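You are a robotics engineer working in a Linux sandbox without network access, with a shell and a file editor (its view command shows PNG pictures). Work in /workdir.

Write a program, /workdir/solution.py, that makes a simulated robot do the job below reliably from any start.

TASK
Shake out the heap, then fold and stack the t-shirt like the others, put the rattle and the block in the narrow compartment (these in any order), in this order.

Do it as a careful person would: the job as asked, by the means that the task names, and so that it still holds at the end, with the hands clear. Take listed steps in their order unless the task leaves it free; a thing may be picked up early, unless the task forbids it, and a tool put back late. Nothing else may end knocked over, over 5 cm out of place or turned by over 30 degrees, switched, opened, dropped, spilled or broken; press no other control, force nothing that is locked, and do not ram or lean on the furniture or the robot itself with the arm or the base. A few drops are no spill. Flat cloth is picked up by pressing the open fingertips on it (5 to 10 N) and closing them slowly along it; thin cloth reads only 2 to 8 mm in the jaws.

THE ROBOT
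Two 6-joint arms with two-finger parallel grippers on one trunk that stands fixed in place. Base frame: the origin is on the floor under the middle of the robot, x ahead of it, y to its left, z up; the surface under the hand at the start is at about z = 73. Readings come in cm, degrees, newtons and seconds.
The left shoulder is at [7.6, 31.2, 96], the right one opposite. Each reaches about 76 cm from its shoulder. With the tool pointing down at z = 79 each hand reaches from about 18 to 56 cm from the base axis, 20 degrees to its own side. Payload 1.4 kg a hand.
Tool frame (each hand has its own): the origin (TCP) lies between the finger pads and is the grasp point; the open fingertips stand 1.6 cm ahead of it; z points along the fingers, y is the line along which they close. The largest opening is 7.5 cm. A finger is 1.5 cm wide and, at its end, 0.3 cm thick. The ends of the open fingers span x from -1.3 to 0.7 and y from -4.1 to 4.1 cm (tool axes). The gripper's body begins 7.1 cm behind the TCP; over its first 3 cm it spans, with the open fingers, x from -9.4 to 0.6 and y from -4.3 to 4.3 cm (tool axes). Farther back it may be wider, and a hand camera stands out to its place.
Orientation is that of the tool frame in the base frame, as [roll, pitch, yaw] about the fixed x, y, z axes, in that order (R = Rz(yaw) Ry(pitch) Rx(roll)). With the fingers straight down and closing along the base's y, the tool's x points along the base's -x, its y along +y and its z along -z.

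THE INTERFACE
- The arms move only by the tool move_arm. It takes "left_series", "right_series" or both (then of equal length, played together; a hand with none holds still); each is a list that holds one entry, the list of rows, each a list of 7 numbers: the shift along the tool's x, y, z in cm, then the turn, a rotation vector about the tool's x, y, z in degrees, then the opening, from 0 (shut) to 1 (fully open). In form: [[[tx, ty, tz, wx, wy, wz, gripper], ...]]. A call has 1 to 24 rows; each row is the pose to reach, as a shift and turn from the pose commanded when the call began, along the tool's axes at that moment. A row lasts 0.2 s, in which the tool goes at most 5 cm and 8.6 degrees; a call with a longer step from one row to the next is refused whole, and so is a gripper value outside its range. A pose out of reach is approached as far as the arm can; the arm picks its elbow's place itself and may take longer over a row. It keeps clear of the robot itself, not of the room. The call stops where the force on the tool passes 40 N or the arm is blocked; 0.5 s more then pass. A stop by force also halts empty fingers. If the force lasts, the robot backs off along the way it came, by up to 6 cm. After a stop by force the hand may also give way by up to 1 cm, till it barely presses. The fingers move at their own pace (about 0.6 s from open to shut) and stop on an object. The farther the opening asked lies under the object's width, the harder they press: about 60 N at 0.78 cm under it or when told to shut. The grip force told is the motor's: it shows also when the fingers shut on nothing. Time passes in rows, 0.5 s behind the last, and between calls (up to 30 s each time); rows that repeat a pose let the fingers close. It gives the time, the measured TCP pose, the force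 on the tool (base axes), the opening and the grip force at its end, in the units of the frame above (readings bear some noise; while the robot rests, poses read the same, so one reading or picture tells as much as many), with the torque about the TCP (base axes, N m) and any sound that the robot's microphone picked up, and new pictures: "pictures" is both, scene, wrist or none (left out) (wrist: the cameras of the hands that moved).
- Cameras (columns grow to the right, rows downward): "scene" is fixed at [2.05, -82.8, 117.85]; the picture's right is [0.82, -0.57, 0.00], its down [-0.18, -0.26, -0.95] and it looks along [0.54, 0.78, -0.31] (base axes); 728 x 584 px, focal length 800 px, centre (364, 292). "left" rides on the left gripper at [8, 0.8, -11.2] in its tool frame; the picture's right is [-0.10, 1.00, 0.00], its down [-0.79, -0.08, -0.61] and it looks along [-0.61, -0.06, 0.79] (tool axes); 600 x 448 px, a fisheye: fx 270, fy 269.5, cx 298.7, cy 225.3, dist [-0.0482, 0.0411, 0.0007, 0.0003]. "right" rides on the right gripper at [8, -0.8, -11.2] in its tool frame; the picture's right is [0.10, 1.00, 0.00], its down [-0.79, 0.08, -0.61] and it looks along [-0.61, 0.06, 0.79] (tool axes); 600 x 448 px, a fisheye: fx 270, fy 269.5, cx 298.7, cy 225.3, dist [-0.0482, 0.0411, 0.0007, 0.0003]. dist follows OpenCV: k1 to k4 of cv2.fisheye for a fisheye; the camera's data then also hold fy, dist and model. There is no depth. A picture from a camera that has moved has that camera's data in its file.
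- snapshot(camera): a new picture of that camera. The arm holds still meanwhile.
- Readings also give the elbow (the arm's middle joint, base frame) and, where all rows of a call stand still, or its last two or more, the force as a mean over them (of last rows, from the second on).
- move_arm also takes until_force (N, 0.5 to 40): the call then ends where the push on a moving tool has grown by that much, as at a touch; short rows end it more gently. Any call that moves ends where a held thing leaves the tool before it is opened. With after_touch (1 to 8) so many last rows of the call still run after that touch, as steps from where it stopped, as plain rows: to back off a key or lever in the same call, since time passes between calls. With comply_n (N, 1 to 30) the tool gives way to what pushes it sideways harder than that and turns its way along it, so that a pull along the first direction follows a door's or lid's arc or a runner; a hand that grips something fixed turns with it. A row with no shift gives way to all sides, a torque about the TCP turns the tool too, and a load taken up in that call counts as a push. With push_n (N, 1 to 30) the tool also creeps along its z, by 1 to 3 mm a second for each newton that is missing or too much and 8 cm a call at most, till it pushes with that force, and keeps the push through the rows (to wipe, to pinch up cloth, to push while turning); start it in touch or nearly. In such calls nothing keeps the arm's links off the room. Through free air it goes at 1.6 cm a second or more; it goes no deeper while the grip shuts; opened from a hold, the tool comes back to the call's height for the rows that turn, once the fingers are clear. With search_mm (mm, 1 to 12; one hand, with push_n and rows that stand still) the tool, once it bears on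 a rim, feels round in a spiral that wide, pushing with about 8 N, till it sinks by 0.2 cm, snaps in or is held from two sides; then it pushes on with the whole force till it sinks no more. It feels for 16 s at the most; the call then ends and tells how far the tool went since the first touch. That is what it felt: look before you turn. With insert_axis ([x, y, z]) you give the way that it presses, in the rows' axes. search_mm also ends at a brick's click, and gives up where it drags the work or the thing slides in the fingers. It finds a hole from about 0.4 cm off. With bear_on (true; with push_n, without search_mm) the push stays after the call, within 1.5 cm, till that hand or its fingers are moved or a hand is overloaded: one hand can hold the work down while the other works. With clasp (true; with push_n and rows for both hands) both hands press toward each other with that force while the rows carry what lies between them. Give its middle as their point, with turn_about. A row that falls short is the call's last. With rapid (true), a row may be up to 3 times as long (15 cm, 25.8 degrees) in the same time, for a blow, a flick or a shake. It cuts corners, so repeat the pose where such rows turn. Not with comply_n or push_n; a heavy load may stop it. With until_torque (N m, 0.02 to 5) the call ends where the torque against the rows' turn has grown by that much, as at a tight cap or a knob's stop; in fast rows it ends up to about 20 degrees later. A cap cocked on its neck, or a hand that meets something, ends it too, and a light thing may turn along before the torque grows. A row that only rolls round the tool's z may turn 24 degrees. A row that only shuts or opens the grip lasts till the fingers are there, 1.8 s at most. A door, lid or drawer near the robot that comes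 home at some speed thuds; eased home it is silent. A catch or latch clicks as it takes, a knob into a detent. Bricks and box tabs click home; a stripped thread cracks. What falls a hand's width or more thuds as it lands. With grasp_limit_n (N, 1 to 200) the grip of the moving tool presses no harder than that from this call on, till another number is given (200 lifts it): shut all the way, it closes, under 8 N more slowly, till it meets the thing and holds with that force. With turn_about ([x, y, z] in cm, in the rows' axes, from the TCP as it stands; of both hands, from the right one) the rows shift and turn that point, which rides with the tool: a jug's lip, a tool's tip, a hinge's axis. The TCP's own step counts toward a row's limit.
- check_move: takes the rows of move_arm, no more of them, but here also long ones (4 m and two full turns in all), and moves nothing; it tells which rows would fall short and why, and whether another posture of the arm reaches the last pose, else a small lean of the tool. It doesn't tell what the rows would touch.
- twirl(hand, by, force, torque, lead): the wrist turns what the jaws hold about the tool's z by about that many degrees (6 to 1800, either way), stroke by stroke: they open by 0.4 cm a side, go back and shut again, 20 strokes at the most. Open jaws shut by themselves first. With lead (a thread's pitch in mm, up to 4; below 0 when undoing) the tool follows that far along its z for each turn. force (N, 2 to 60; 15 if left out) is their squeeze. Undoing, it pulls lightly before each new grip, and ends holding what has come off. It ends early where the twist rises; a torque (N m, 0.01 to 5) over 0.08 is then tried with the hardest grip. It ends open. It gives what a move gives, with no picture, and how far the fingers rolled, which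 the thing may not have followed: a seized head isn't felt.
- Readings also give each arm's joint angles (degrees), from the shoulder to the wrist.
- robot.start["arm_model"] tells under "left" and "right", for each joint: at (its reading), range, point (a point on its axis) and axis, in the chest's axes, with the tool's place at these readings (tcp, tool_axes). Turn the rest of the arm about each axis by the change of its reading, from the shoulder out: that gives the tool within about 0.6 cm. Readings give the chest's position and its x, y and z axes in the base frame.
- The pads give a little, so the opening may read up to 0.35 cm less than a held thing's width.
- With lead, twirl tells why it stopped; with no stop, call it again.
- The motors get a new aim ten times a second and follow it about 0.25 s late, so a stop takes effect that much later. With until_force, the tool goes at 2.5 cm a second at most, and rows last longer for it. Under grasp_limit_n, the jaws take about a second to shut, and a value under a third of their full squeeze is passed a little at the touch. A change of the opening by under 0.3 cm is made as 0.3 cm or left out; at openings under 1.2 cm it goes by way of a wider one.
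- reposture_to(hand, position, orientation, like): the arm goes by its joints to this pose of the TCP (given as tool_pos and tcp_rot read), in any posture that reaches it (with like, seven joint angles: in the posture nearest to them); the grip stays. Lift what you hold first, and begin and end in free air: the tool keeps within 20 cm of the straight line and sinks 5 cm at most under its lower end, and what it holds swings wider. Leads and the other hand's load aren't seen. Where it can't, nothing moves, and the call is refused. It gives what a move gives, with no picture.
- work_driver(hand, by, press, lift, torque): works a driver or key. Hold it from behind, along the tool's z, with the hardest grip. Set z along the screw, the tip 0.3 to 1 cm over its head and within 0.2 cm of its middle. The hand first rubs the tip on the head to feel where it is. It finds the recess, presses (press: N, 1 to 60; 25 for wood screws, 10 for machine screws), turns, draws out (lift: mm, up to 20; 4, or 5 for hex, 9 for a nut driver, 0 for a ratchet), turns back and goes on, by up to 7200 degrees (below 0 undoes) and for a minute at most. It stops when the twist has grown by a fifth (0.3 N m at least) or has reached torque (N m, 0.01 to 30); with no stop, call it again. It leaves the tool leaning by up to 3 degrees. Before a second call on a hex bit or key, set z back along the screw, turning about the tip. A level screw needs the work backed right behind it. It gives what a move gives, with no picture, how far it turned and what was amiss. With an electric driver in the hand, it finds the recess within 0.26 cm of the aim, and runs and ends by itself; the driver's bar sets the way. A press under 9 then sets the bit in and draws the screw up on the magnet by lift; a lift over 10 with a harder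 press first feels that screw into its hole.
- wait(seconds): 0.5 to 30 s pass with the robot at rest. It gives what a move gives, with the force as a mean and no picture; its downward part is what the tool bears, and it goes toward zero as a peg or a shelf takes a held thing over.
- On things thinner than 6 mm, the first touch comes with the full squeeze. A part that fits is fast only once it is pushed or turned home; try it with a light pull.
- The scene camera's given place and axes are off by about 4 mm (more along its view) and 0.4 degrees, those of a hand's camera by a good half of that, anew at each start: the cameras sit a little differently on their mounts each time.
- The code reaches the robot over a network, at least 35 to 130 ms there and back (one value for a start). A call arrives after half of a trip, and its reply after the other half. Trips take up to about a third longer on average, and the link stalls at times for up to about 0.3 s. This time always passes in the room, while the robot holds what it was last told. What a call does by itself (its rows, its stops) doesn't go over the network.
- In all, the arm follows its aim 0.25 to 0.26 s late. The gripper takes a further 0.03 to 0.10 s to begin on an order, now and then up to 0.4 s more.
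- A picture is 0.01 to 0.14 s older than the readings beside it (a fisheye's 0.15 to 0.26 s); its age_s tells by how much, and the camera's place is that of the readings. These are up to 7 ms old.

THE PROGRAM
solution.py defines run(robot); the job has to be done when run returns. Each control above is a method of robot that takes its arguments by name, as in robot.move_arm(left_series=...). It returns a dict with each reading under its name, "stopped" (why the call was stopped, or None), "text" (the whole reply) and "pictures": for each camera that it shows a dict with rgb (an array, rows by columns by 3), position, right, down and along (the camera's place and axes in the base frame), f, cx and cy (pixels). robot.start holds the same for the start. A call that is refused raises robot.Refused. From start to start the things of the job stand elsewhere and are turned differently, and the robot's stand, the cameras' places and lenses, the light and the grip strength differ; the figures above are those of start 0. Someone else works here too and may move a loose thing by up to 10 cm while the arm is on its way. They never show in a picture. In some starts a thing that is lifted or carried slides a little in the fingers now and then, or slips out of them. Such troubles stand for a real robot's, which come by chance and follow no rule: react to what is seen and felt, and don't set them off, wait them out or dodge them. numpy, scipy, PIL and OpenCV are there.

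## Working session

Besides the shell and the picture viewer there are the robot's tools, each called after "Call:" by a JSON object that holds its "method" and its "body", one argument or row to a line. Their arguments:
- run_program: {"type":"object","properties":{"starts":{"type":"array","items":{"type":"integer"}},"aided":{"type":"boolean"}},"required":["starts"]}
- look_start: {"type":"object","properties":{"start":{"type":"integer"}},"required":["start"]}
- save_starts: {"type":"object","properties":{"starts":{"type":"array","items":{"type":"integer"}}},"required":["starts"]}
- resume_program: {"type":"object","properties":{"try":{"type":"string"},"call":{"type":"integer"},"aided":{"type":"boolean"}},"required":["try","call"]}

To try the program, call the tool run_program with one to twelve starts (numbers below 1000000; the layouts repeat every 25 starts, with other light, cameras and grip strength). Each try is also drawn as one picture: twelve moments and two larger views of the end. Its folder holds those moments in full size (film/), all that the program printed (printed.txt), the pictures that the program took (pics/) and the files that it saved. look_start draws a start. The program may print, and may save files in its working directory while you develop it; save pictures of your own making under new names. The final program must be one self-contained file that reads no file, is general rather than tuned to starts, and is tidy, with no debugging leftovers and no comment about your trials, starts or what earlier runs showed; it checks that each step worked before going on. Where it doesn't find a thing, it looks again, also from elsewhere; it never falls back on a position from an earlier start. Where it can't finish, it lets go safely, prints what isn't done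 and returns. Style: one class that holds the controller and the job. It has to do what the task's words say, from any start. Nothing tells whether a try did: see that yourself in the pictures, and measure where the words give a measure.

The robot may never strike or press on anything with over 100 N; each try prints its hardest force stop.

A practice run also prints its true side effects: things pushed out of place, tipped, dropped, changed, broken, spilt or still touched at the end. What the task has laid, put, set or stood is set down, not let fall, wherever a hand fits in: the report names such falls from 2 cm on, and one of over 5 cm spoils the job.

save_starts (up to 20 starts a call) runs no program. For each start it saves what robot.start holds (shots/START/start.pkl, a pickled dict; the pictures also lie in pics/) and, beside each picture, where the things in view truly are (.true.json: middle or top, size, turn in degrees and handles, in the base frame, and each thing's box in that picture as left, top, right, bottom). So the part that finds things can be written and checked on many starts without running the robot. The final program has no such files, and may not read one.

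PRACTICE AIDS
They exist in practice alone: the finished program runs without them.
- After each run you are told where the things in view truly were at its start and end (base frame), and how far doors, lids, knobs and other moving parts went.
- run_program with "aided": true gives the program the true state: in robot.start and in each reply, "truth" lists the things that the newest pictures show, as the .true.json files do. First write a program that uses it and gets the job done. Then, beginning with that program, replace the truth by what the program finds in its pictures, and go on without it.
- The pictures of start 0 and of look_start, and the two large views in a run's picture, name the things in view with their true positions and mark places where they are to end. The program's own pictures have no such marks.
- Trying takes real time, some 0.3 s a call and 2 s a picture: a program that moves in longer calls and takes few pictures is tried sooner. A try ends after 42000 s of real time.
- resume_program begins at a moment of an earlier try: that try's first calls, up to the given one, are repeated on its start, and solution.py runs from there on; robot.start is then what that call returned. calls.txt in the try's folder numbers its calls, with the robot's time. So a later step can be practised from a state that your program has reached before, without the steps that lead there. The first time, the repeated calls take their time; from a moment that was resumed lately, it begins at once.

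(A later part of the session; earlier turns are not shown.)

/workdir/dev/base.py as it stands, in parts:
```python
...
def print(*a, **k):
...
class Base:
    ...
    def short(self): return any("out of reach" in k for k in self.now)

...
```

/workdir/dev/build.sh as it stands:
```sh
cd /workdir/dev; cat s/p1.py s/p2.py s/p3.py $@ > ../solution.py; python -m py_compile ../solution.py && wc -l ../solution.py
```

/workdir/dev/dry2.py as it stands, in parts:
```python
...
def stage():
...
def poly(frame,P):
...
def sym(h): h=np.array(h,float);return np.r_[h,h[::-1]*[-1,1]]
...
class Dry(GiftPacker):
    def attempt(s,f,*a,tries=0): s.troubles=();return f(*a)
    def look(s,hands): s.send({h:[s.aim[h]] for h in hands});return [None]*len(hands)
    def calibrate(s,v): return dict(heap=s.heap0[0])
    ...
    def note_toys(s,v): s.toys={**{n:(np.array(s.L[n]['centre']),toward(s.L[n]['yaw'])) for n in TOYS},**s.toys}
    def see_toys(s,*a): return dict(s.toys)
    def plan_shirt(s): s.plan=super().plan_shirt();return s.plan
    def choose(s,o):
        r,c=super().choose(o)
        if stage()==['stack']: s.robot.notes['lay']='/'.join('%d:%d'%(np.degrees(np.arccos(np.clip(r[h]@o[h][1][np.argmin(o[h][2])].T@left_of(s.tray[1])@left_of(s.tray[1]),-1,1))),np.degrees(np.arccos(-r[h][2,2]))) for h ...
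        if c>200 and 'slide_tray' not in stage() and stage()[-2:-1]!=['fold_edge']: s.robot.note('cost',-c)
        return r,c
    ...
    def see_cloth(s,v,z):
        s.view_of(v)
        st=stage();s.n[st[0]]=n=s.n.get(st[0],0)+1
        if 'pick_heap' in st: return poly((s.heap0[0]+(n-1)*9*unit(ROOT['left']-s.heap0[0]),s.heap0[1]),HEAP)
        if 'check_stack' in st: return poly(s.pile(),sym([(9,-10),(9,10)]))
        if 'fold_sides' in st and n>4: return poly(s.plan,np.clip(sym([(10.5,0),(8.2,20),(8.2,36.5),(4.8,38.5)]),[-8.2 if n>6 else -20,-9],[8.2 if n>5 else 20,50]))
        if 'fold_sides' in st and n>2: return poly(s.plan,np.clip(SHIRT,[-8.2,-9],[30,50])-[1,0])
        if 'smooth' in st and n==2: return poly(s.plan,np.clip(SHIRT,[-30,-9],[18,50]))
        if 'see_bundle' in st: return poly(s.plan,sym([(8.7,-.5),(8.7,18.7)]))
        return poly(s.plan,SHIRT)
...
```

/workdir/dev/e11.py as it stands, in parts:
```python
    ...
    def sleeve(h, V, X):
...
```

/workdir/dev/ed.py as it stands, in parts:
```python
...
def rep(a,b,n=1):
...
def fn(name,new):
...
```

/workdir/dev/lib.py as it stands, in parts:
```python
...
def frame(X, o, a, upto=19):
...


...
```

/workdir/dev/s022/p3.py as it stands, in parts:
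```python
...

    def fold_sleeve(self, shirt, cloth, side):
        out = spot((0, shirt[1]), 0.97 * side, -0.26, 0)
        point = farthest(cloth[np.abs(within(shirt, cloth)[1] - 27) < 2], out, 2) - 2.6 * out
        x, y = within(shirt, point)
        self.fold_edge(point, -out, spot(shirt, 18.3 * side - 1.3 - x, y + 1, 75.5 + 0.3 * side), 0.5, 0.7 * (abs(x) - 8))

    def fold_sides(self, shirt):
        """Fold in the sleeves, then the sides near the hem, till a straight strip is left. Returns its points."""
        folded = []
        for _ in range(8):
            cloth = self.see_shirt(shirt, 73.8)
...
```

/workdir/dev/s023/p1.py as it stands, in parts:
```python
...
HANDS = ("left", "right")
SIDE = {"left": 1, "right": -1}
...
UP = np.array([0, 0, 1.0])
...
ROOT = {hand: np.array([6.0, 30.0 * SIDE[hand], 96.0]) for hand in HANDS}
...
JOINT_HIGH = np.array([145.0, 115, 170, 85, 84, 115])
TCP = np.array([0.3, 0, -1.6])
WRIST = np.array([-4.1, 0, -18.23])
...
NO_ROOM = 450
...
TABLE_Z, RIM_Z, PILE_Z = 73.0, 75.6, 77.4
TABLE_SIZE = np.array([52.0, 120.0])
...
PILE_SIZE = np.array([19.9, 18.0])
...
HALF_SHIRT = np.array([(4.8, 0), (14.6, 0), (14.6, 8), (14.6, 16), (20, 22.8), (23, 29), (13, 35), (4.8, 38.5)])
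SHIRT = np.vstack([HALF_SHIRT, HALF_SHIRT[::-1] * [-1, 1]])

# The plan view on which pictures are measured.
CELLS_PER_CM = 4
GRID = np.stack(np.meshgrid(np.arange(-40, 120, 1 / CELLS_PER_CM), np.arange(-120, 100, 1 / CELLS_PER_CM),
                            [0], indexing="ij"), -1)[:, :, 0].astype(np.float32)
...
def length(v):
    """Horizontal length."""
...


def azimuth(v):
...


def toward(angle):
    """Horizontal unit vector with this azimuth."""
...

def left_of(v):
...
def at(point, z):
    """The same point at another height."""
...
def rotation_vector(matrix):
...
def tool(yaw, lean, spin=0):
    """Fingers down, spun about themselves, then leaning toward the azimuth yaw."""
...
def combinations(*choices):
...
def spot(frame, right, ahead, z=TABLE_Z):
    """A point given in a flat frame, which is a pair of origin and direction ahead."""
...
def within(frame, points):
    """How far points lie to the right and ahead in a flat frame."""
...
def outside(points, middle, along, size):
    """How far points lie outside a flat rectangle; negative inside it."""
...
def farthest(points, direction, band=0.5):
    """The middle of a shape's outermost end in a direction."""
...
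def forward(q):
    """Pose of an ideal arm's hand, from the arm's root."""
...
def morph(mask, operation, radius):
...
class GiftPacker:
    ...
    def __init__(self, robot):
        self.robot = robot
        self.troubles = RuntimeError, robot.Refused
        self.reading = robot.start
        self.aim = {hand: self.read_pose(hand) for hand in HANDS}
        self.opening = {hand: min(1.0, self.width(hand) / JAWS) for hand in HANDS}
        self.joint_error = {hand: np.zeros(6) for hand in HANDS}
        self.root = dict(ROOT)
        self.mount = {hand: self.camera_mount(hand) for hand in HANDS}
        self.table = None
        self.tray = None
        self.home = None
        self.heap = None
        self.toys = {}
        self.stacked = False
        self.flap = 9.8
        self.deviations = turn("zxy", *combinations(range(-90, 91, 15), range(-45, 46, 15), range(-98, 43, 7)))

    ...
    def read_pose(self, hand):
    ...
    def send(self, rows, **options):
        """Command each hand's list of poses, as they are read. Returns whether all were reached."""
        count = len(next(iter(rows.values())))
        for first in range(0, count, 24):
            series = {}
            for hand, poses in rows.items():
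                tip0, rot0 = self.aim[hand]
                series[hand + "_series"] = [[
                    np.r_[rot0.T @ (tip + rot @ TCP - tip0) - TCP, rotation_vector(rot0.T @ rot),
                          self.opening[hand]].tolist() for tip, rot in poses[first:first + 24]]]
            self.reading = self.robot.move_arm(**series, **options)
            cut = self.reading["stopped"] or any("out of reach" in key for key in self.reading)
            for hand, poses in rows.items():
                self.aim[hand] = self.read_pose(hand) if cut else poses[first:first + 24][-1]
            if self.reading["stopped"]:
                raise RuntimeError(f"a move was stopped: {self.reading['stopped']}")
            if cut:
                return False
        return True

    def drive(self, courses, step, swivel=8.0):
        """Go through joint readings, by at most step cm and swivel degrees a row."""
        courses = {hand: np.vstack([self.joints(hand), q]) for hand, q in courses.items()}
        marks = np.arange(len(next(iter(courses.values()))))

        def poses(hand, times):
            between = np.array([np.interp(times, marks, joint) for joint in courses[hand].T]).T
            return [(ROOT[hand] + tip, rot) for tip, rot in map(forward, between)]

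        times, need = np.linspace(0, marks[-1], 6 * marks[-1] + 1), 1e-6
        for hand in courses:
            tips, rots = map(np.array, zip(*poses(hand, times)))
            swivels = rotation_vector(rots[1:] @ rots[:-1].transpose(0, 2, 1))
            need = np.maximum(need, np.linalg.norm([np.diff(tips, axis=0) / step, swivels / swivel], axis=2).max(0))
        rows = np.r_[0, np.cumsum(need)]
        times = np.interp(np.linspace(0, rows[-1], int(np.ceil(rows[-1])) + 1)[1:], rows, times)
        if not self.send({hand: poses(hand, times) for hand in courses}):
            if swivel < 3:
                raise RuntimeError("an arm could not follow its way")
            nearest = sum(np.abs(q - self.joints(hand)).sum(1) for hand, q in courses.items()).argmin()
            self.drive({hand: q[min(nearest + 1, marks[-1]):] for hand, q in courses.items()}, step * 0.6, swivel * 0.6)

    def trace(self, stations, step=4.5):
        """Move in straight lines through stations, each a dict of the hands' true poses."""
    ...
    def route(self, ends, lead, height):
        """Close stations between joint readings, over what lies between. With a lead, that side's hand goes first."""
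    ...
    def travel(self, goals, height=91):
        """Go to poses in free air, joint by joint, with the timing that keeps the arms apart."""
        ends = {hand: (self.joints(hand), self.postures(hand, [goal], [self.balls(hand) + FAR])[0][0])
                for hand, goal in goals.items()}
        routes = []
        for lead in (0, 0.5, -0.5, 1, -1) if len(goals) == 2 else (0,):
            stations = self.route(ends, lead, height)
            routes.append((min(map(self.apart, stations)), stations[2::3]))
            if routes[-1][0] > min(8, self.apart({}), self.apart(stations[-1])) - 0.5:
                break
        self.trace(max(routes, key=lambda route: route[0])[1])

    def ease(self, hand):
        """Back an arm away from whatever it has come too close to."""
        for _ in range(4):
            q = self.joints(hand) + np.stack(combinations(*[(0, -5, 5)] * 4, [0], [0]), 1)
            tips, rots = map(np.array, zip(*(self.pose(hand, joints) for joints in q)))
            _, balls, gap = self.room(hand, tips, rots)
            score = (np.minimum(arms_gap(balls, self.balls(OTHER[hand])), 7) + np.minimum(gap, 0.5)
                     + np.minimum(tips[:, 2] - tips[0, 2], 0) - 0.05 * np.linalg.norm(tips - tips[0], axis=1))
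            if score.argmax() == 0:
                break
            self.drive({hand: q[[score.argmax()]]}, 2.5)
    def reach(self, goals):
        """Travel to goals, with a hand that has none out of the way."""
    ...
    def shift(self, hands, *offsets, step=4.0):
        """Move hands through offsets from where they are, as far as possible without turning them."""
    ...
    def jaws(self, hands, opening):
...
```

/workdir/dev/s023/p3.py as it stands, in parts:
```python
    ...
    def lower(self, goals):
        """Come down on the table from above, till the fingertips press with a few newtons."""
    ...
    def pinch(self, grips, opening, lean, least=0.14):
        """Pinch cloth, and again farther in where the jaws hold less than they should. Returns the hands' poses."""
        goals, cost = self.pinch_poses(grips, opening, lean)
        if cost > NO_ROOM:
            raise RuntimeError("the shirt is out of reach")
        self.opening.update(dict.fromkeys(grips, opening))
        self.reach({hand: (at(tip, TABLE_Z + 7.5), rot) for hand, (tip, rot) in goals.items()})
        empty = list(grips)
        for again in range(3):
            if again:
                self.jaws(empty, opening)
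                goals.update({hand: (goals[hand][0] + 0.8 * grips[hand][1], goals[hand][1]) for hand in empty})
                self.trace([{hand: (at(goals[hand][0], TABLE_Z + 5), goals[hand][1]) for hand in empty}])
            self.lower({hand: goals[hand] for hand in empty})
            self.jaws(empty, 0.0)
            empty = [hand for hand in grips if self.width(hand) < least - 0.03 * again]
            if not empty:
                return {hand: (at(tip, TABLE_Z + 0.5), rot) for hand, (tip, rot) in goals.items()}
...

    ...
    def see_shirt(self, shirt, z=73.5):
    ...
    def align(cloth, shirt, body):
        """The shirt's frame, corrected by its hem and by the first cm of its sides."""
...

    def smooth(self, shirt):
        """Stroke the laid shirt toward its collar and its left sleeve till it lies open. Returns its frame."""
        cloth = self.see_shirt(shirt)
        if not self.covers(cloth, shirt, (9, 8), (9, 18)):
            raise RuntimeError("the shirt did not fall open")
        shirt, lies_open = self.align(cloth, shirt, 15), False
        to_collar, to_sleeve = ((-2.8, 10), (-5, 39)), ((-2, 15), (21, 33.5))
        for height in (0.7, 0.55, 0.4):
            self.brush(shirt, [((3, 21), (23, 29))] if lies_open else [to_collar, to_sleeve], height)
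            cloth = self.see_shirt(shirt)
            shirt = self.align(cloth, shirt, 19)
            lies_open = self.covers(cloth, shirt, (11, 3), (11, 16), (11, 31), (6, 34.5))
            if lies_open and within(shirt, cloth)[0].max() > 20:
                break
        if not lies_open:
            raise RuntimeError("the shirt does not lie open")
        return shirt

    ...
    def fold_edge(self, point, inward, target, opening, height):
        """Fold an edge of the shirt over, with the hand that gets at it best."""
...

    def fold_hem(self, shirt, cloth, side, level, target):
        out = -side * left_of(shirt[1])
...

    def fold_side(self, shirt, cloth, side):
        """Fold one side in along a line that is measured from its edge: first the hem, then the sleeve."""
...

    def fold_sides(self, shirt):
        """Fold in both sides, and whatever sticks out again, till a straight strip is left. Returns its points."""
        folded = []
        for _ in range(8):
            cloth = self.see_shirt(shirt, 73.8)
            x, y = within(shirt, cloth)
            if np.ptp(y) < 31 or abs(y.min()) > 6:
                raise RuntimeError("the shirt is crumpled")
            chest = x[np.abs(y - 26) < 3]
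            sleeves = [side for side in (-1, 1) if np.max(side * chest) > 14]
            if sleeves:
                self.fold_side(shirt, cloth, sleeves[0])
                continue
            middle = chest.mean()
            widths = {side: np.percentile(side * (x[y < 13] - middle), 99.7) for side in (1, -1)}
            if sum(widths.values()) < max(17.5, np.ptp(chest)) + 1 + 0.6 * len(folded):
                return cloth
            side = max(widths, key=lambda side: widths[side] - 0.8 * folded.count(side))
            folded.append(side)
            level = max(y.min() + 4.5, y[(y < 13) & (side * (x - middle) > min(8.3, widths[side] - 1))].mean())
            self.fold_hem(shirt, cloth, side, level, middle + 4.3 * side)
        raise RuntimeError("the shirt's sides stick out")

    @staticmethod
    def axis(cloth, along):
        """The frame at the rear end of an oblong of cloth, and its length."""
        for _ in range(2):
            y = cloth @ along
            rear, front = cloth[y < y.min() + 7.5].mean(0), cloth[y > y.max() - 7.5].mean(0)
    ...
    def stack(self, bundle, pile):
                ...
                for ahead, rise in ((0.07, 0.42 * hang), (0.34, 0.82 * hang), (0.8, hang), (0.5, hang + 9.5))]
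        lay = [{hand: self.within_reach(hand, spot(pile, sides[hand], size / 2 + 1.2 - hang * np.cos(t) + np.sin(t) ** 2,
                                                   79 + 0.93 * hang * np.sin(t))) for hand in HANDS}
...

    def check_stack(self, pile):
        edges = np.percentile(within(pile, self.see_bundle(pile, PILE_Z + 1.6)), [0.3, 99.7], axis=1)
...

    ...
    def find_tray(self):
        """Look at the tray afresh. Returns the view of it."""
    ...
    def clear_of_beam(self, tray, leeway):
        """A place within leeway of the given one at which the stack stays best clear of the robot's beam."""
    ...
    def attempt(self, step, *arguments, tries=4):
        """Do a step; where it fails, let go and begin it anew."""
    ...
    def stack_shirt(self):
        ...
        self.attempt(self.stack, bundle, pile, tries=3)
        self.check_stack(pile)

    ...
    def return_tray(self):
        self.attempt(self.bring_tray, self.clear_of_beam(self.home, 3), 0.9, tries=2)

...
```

View /tmp/v.png

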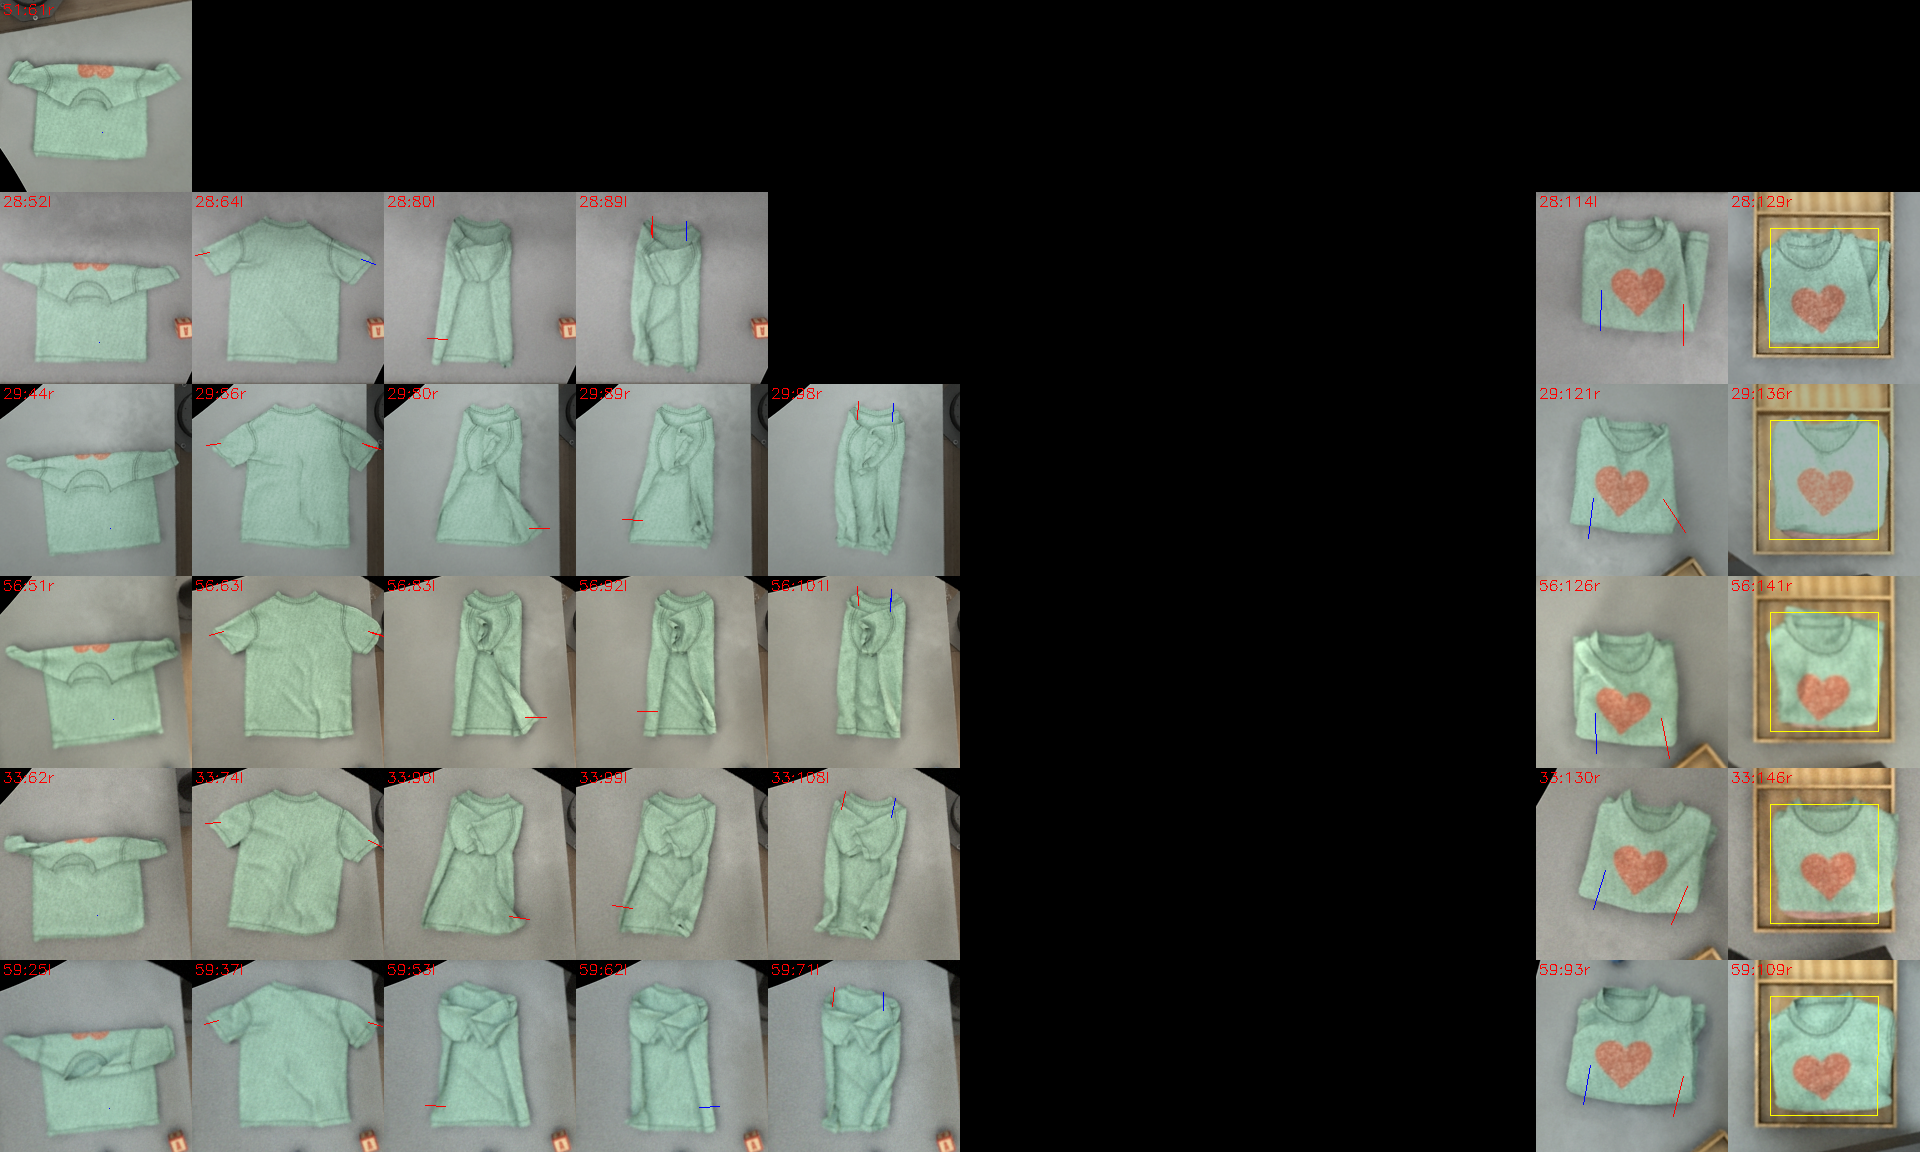

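```bash
cd /workdir/dev && cat > /tmp/e1.py <<'E'
from ed import *
rep("        self.flap = 9.8\n","")
rep('''            cut = self.reading["stopped"] or any("out of reach" in key for key in self.reading)
            for hand, poses in rows.items():
                self.aim[hand] = self.read_pose(hand) if cut else poses[first:first + 24][-1]
''','''            short = {key.split()[0]: str(note) for key, note in self.reading.items() if "out of reach" in key}
            cut = self.reading["stopped"] or any("short by 0.0 cm" not in note for note in short.values())
            for hand, poses in rows.items():
                (tip, rot), read = poses[first:first + 24][-1], self.read_pose(hand)
                kept = read[1] if hand in short else rot
                self.aim[hand] = read if cut else (tip + (rot - kept) @ TCP, kept)
''')
rep('''        marks = np.arange(len(next(iter(courses.values()))))

        def poses(hand, times):
            between = np.array([np.interp(times, marks, joint) for joint in courses[hand].T]).T
            return [(ROOT[hand] + tip, rot) for tip, rot in map(forward, between)]
''','''        marks = np.arange(len(next(iter(courses.values()))))
        for q in courses.values():
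            q[1:-1] += FRICTION * np.tanh(q[2:] - q[1:-1])

        def poses(hand, times):
            between = np.array([np.interp(times, marks, joint) for joint in courses[hand].T]).T
            heights = np.interp(times, marks, [forward(q)[0][2] for q in courses[hand]])
            return [(ROOT[hand] + at(tip, z), rot) for (tip, rot), z in zip(map(forward, between), heights)]
''')
rep('''"""Go through joint readings, by at most step cm and swivel degrees a row."""''','''"""Go through joint readings, ahead of the joints' friction, by at most step cm and swivel degrees a row."""''')
rep('''TCP = np.array([0.3, 0, -1.6])''','''FRICTION = np.array([0.12, 0.29, 0.16, 0.23, 0.2, 0.17])
TCP = np.array([0.3, 0, -1.6])''')
rep('''        self.trace(max(routes, key=lambda route: route[0])[1])
''','''        self.trace(max(routes, key=lambda route: route[0])[1])
        if any([self.regain(hand) for hand in goals]):
            self.trace([goals])

    def regain(self, hand):
        """If a free hand isn't where it was sent, as may happen after a cut move, count on from where it is."""
        (tip, rot), read = self.aim[hand], self.read_pose(hand)
        astray = np.linalg.norm(read[0] - tip) > 1 or np.linalg.norm(rotation_vector(read[1] @ rot.T)) > 2
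        if astray:
            self.aim[hand] = read
        return astray
''')
rep('''                self.jaws(empty, opening)
                goals.update''','''                self.opening.update(dict.fromkeys(empty, opening))
                goals.update''')
fn('brush','''
    def brush(self, shirt, strokes, deeper):
        """Hold the shirt down near its hem with the left hand, and sweep its flaps open with the right, just above it."""
        yaw, lean = combinations(range(-120, 121, 10), range(18, 47, 4))
        cost = 0.3 * np.abs(yaw) + np.abs(lean - 42)
        points = {"left": spot(shirt, 3, 5.5, TABLE_Z + 0.2), "right": spot(shirt, *strokes[0].start, strokes[0].z)}
        rots, _ = self.choose({hand: ([point, point + 6 * UP], tool(azimuth(shirt[1]) + 100 * SIDE[hand] + yaw, lean), cost)
                               for hand, point in points.items()})
        self.opening = dict.fromkeys(HANDS, 0.0)
        self.reach({hand: (points[hand] + 6 * UP, rots[hand]) for hand in HANDS})
        self.lower({"left": (points["left"], rots["left"])})
        for stroke in strokes:
            stations = [{"right": (spot(shirt, *place, stroke.z - deeper + rise), rots["right"])}
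                        for place, rises in ((stroke.start, (5, 0.8, 0)), (stroke.end, (0, 6))) for rise in rises]
            self.trace(stations[:2], 3.5)
            with suppress(RuntimeError):
                self.trace(stations[2:], 2.5)
        self.trace([{"right": (spot(shirt, *place, TABLE_Z + 8), rots["right"])} for place in (strokes[-1].end, (-8, 27))])
        self.shift(["left"], 9 * UP)
''')
fn('covers','''
    def covers(self, cloth, shirt, *places):
        """Whether there is cloth at these places of the shirt's frame, as far as they lie on the table."""
        points = spot(shirt, *np.transpose(places))
        return all(length(cloth - point).min() < 0.5 for point in points[outside(points, *self.table, TABLE_SIZE) < -1])
''')
fn('smooth','''
    def smooth(self, shirt):
        """Stroke the laid shirt toward its collar and its sleeves till it lies open. Returns its frame."""
        for again in range(4):
            cloth = self.see_shirt(shirt)
            if not self.covers(cloth, shirt, (8, 8), (-8, 8), (8, 18), (-8, 18)):
                break
            shirt = self.align(cloth, shirt, 19 if again else 15)
            strokes = [stroke for stroke in STROKES if not self.covers(cloth, shirt, *stroke.opens)] if again else STROKES[:2]
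            if again and not self.covers(cloth, shirt, (11, 3), (-11, 3), (11, 16), (-11, 16)):
                break
            if not strokes:
                return shirt
            if again < 3:
                self.brush(shirt, strokes, 0.15 * again)
        raise RuntimeError("the shirt does not lie open")
''')
rep('''SHIRT = np.vstack([HALF_SHIRT, HALF_SHIRT[::-1] * [-1, 1]])
''','''SHIRT = np.vstack([HALF_SHIRT, HALF_SHIRT[::-1] * [-1, 1]])
STROKES = [SimpleNamespace(start=(-2.8, 10), end=(-5, 39), z=74.05, opens=[(-6, 34.5), (-11, 31)]),
           SimpleNamespace(start=(-2, 15), end=(21, 33.5), z=74.38, opens=[(6, 34.5), (11, 31), (17, 27)]),
           SimpleNamespace(start=(0, 17), end=(-21, 33.5), z=74.38, opens=[(-16, 26)])]
''')
fn('fold_side','''
    def fold_hem(self, strip, cloth, side):
        """Fold in a corner of the hem that has not come over with the sleeve."""
        x, y = within(strip, cloth)
        level, out = max(4.5, y[(y < 13) & (side * x > 8.3)].mean()), -side * left_of(strip[1])
        point = farthest(cloth[np.abs(y - level) < 0.7], out) - 3.2 * out
        self.fold_edge(point, -out, spot(strip, side * min(4.6, (point - strip[0]) @ out - 6.5), level, 74.6), 0.7, 3.5)

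    @staticmethod
    def pushes(cloth, edge, places, slack, end):
        """Start and end points for pushing in the cloth that sticks out ahead of an edge's frame, near places along it."""
        x, y = within(edge, cloth)
        beyond = [np.max(y[np.abs(x - place) < 2.6], initial=0) for place in places]
        return [(spot(edge, place, out + 2), spot(edge, place, end)) for place, out in zip(places, beyond) if out > slack]

    def tuck(self, pushes, z):
        """Push an edge of the shirt in with the shut fingers of the hand that gets at it best."""
        yaw, lean = combinations(range(0, 360, 15), range(1, 46, 4))
        points = [at(point, z) for point in (*pushes[0], *pushes[-1])] + [at(pushes[0][0], z + 6)]
        choices = [self.choose({hand: (points, tool(yaw, lean), np.abs(lean - 13) + abs(length(points[0] - ROOT[hand]) - 40))})
                   for hand in HANDS]
        rots, cost = min(choices, key=lambda choice: choice[1])
        if cost < NO_ROOM:
            [(hand, rot)] = rots.items()
            self.opening[hand] = 0.0
            self.reach({hand: (points[-1], rot)})
            way = [at(start, z + rise) + (end - start) * t for start, end in pushes
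                   for t, rise in ((0, 3), (0, 0.6), (0, 0), (0.8, 0), (1, 0), (0.4, 0.3), (0.2, 3))]
            self.trace([{hand: (tip, rot)} for tip in way + [way[-1] + 4 * UP]], 1.5)
''')
fn('fold_hem','''
    def fold_sleeve(self, shirt, cloth, side):
        """Carry a sleeve across the chest, which folds that side of the shirt in."""
        out = spot((0, shirt[1]), 0.97 * side, -0.26, 0)
        chest = (np.abs(within(shirt, cloth)[1] - 27) < 2) & (outside(cloth, *self.table, TABLE_SIZE) < -1.5)
        point = farthest(cloth[chest], out, 2) - 2.6 * out
        x, y = within(shirt, point)
        crease, slant, z = (8.2, 1.5, 75.8) if side > 0 else (-9.15, 2.3, 75.2)
        self.fold_edge(point, -out, spot(shirt, 2 * crease - x, y + slant, z), 0.5, 0.7 * (abs(x) - 8))
''')
fn('fold_sides','''
    def fold_sides(self, shirt):
        """Fold in the sleeves, then the sides near the hem, till a straight strip is left. Returns its points."""
        for step in range(8):
            cloth = self.see_shirt(shirt, 73.8)
            x, y = within(shirt, cloth)
            if np.ptp(y) < 31 or abs(y.min()) > 6:
                raise RuntimeError("the shirt is crumpled")
            chest = x[np.abs(y - 26) < 3]
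            sleeves = [side for side in (-1, 1) if np.max(side * chest) > 14]
            for side in sleeves:
                self.fold_sleeve(shirt, cloth, side)
            if sleeves:
                continue
            strip = spot(shirt, chest.mean(), y.min(), 0), shirt[1]
            widths = {side: np.percentile(side * (x[y < y.min() + 13] - chest.mean()), 99.7) for side in (1, -1)}
            side = max(widths, key=widths.get)
            if sum(widths.values()) < 18.2 + 0.5 * max(0, step - 3) and widths[side] < 9.5 + 0.3 * step:
                return cloth
            if widths[side] > 10.6 + 0.4 * max(0, step - 2):
                self.fold_hem(strip, cloth, side)
                continue
            for out in (left_of(strip[1]), -left_of(strip[1])):
                pushes = self.pushes(cloth, (spot(strip, 0, 7.5) + 8.5 * out, out), (-4.8, 0, 4.8), 0.55, self.over)
                if pushes:
                    self.tuck(pushes, 74.1)
        raise RuntimeError("the shirt's sides stick out")
''')
rep("size / 2 + 1.2 - hang","size / 2 + 0.3 - hang")
fn('check_stack','''
    def square_up(self, pile):
        """Push in the edges of the stacked shirt that stick out over those of the pile."""
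        offset = pile[0] - self.tray[0]
        for again in range(4):
            view = self.find_tray()
            pile = self.tray[0] + offset, pile[1]
            near = outside(GRID, *pile, PILE_SIZE) < 8
            cloth = GRID[morph(self.from_above(view, PILE_Z + 1.2, view.cloth)[0] & near, cv2.MORPH_OPEN, 1)]
            if len(cloth) < 100 * CELLS_PER_CM ** 2:
                raise RuntimeError("the shirt is not on the pile")
            edges = [(pile[0] + out * half, out)
                     for out, half in zip(toward(azimuth(pile[1]) + np.array([-90, 90, 0, 180])), PILE_SIZE[[1, 1, 0, 0]] / 2)]
            todo = [self.pushes(cloth, edge, (-7, -2.3, 2.3, 7), 0.9 + 0.2 * again, 0.6) for edge in edges]
            if again == 3 or not any(todo):
                break
            for pushes in filter(None, todo):
                self.tuck(pushes, PILE_Z - 0.7)
        if max(abs(within(edge, cloth)[1].max()) for edge in edges) > 2.5:
            raise RuntimeError("the shirt's edges are off those of the pile")
''')
rep("        self.check_stack(pile)","        self.attempt(self.square_up, pile, tries=2)")
rep("self.clear_of_beam(self.home, 3), 0.9,","self.clear_of_beam(self.home, 3), 1.2,")
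E
PYTHONPATH=. python /tmp/e1.py && grep -n "def fold_\|def tuck\|def pushes" s/p3.py
cat > var.py <<'E'

def _variant(g, robot):
    g.over = (0.3, -1.0)[int(round(abs(robot.start["left_tool_pos"][0]) * 100)) % 2]; print("over", g.over)
E
python - <<'E'
t=open('/workdir/dev/dry2.py').read()
a=t.index("        if 'check_stack' in st");b=t.index("        if 'see_bundle' in st")
t=t[:a]+"""        if 'fold_sides' in st and n>1: return poly(s.plan,np.clip(sym([(13.5,0),(8.5,20),(8.5,36.5),(4.8,38.5)]),[-8.3 if n>3 else -10.3,-9],[8.3 if n>3 else 10 if n>2 else 20,50]))
        if 'smooth' in st and n==2: return poly(s.plan,np.clip(SHIRT,[-15,-9],[16,50]))
"""+t[b:]
t=t.replace("    def see_toys(s,*a)","""    over=0.3
    def from_above(s,v,z,*m):
        s.n['sq']=n=s.n.get('sq',0)+1
        return [outside(GRID,*s.pile(),PILE_SIZE+(3 if n==1 else 0))<0]
    def see_toys(s,*a)""").replace("return [None]*len(hands)","return [SimpleNamespace(cloth=0)]*len(hands)").replace("stage()[-2:-1]!=['fold_edge']","stage()[-2:-1]!=['fold_edge'] and 'tuck' not in stage()")
open('/workdir/dev/dry2.py','w').write(t)
E
python dry2.py "[0,9]" v
```

```text
262:    def fold_edge(self, point, inward, target, opening, height):
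269:    def fold_sleeve(self, shirt, cloth, side):
278:    def fold_hem(self, strip, cloth, side):
286:    def pushes(cloth, edge, places, slack, end):
292:    def tuck(self, pushes, z):
307:    def fold_sides(self, shirt):
0 a 170 T 450+23 toys 6 fold=0/0,g7.2 stack=0/0,g7.9 lay=0:34/11:24 
{'take_stock': 24, 'make_room': 39, 'pick_heap': 12, 'shake_out': 12, 'smooth': 52, 'fold': 90, 'bring_tray': 21, 'stack': 25, 'square_up': 60, 'find_tray': 2, 'pack_toys': 97, 'return_tray': 17}
9 a 220 T 431+21 toys 5 fold=5/15,g5.8 stack=0/5,g5.4 lay=0:38/0:21 
{'take_stock': 21, 'make_room': 20, 'pick_heap': 11, 'shake_out': 13, 'smooth': 55, 'fold': 84, 'bring_tray': 22, 'stack': 29, 'square_up': 62, 'find_tray': 2, 'pack_toys': 93, 'return_tray': 20}
```

```bash
cd /workdir/dev && cat dall.sh && timeout 560 bash dall.sh 2>&1 | cut -c1-220; cat fin.py; bash build.sh wrap.py var.py
```

```text
export OMP_NUM_THREADS=1 OPENBLAS_NUM_THREADS=1; cd /workdir/dev
sed "s#/tmp/v.png#/tmp/v1.png#" dry2.py > /tmp/dry2a.py
python /tmp/dry2a.py "[4,6,8,9,10,13,15,19,20,16]" > /tmp/a.txt & python dry2.py "[0,1,2,3,5,7,11,12,14,17,18,21,22,23,24]" > /tmp/b.txt; wait; cat /tmp/a.txt /tmp/b.txt
python -c "
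import cv2,numpy as np;cv2.imwrite('/tmp/v.png',np.vstack([cv2.imread('/tmp/v1.png'),cv2.imread('/tmp/v.png')]))"
4 a 225 T 422+20 toys 4 fold=5/5,g6.9 stack=5/15,g4.8 lay=6:47/0:18 
6 a 220 T 452+22 toys 5 fold=0/0,g5.4 stack=0/15,g5.3 lay=6:48/0:21 
8 a 220 T 450+21 toys 4 fold=0/5,g5.4 stack=10/10,g5.1 lay=6:47/0:14 
9 a 220 T 431+20 toys 5 fold=5/15,g5.8 stack=0/5,g5.4 lay=0:38/0:21 
10 a 225 T 447+21 toys 4 fold=0/5,g6.5 stack=5/15,g4.3 lay=6:47/0:14 
13 a 225 T 423+20 toys 4 fold=0/0,g6.2 stack=5/15,g4.8 lay=6:47/0:17 
15 a 225 T 428+20 toys 4 fold=0/0,g6.2 stack=5/15,g5.0 lay=6:47/0:17 
19 a 225 T 458+22 toys 4 fold=0/5,g5.3 stack=10/15,g4.0 lay=5:47/0:10 
20 a 215 T 446+22 toys 4 fold=0/0,g5.5 stack=0/5,g5.5 lay=5:48/0:18 
16 a 180 T 406+20 toys 4 fold=0/0,g6.8 stack=0/0,g7.8 lay=6:40/15:35 
0 a 170 T 450+22 toys 6 fold=0/0,g7.2 stack=0/0,g7.9 lay=0:34/11:24 
1 a 170 T 445+22 toys 6 fold=0/0,g7.2 stack=0/0,g7.1 lay=3:38/0:29 
2 a 180 T 453+23 toys 6 fold=10/15,g9.3 stack=0/0,g7.8 lay=0:34/11:24 
3 a 180 T 443+22 toys 5 fold=9/14,g9.5 stack=0/0,g7.5 lay=0:34/11:25 
5 a 180 T 441+22 toys 6 fold=0/0,g6.8 stack=0/0,g7.8 lay=0:34/0:34 
7 a 180 T 449+23 toys 6 fold=0/0,g6.8 stack=0/0,g7.8 lay=0:34/0:34 
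11 a 175 T 419+22 toys 6 fold=0/0,g7.0 stack=0/0,g7.9 lay=0:34/12:24 
12 a 175 T 426+23 toys 5 fold=0/0,g6.9 stack=0/0,g8.0 lay=0:34/12:24 
14 a 180 T 443+23 toys 6 fold=9/14,g9.5 stack=0/0,g7.5 lay=0:34/0:34 
17 a 170 T 425+21 toys 5 fold=0/0,g7.2 stack=0/0,g7.1 lay=0:34/0:30 
18 a 180 T 434+21 toys 4 fold=0/0,g7.0 stack=0/0,g7.5 lay=0:34/0:33 
21 a 180 T 442+20 toys 6 fold=10/15,g9.3 stack=0/0,g7.8 lay=0:34/0:34 
22 a 180 T 428+20 toys 5 fold=0/0,g6.8 stack=0/0,g7.8 lay=6:40/12:23 
23 a 170 T 421+20 toys 5 fold=0/0,g7.0 stack=0/0,g7.9 lay=0:34/0:34 
24 a 180 T 430+22 toys 4 fold=10/15,g9.3 stack=0/0,g7.8 lay=0:34/0:34 
"""fin.py RUN starts: truth of the final stack against the pile"""
from lg import *
def last(L,name):
    for k in sorted(L.M)[::-1]:
        T=L.M[k]['r'].get('truth') or []
        if all(any(w in t['name'] for t in T) for w in ('green','folded','gift')): return [t for t in T if name in t['name']]
def rect(C,fr):
    x,y=within(fr,np.array(C));i=np.argsort(x);j=np.argsort(y);d=np.array(C[1])-C[0]
    return x[i[:2]].mean(),x[i[2:]].mean(),y[j[:2]].mean(),y[j[2:]].mean(),wrap(azimuth(d)-azimuth(fr[1]),90)
if __name__=='__main__':
  for s in starts(*sys.argv[1:3]):
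    L=Log(sys.argv[1],s)
    if not last(L,'green'): print(s,'none');continue
    g=last(L,'green')[0];P=last(L,'folded');t=last(L,'gift')[0];p=max(P,key=lambda p:p['centre'][2])
    fr=(np.array(p['centre']),toward(t['yaw']+90));a,b,c,d,r=rect(g['corners'],fr);nx,ny=within(fr,np.array(g['neck']))
    print(f"{s:>4} w {b-a:.1f} l {d-c:.1f} edges x {a+9:+.1f} {b-9:+.1f} y {c+9.95:+.1f} {d-9.95:+.1f} turn {r:+.0f} neck {nx-(a+b)/2:+.1f} {d-ny:.1f} top {g['top_z']} open {g['lies_open']} piles {len(P)} z{p['centre'][2]}")
1591 ../solution.py
```

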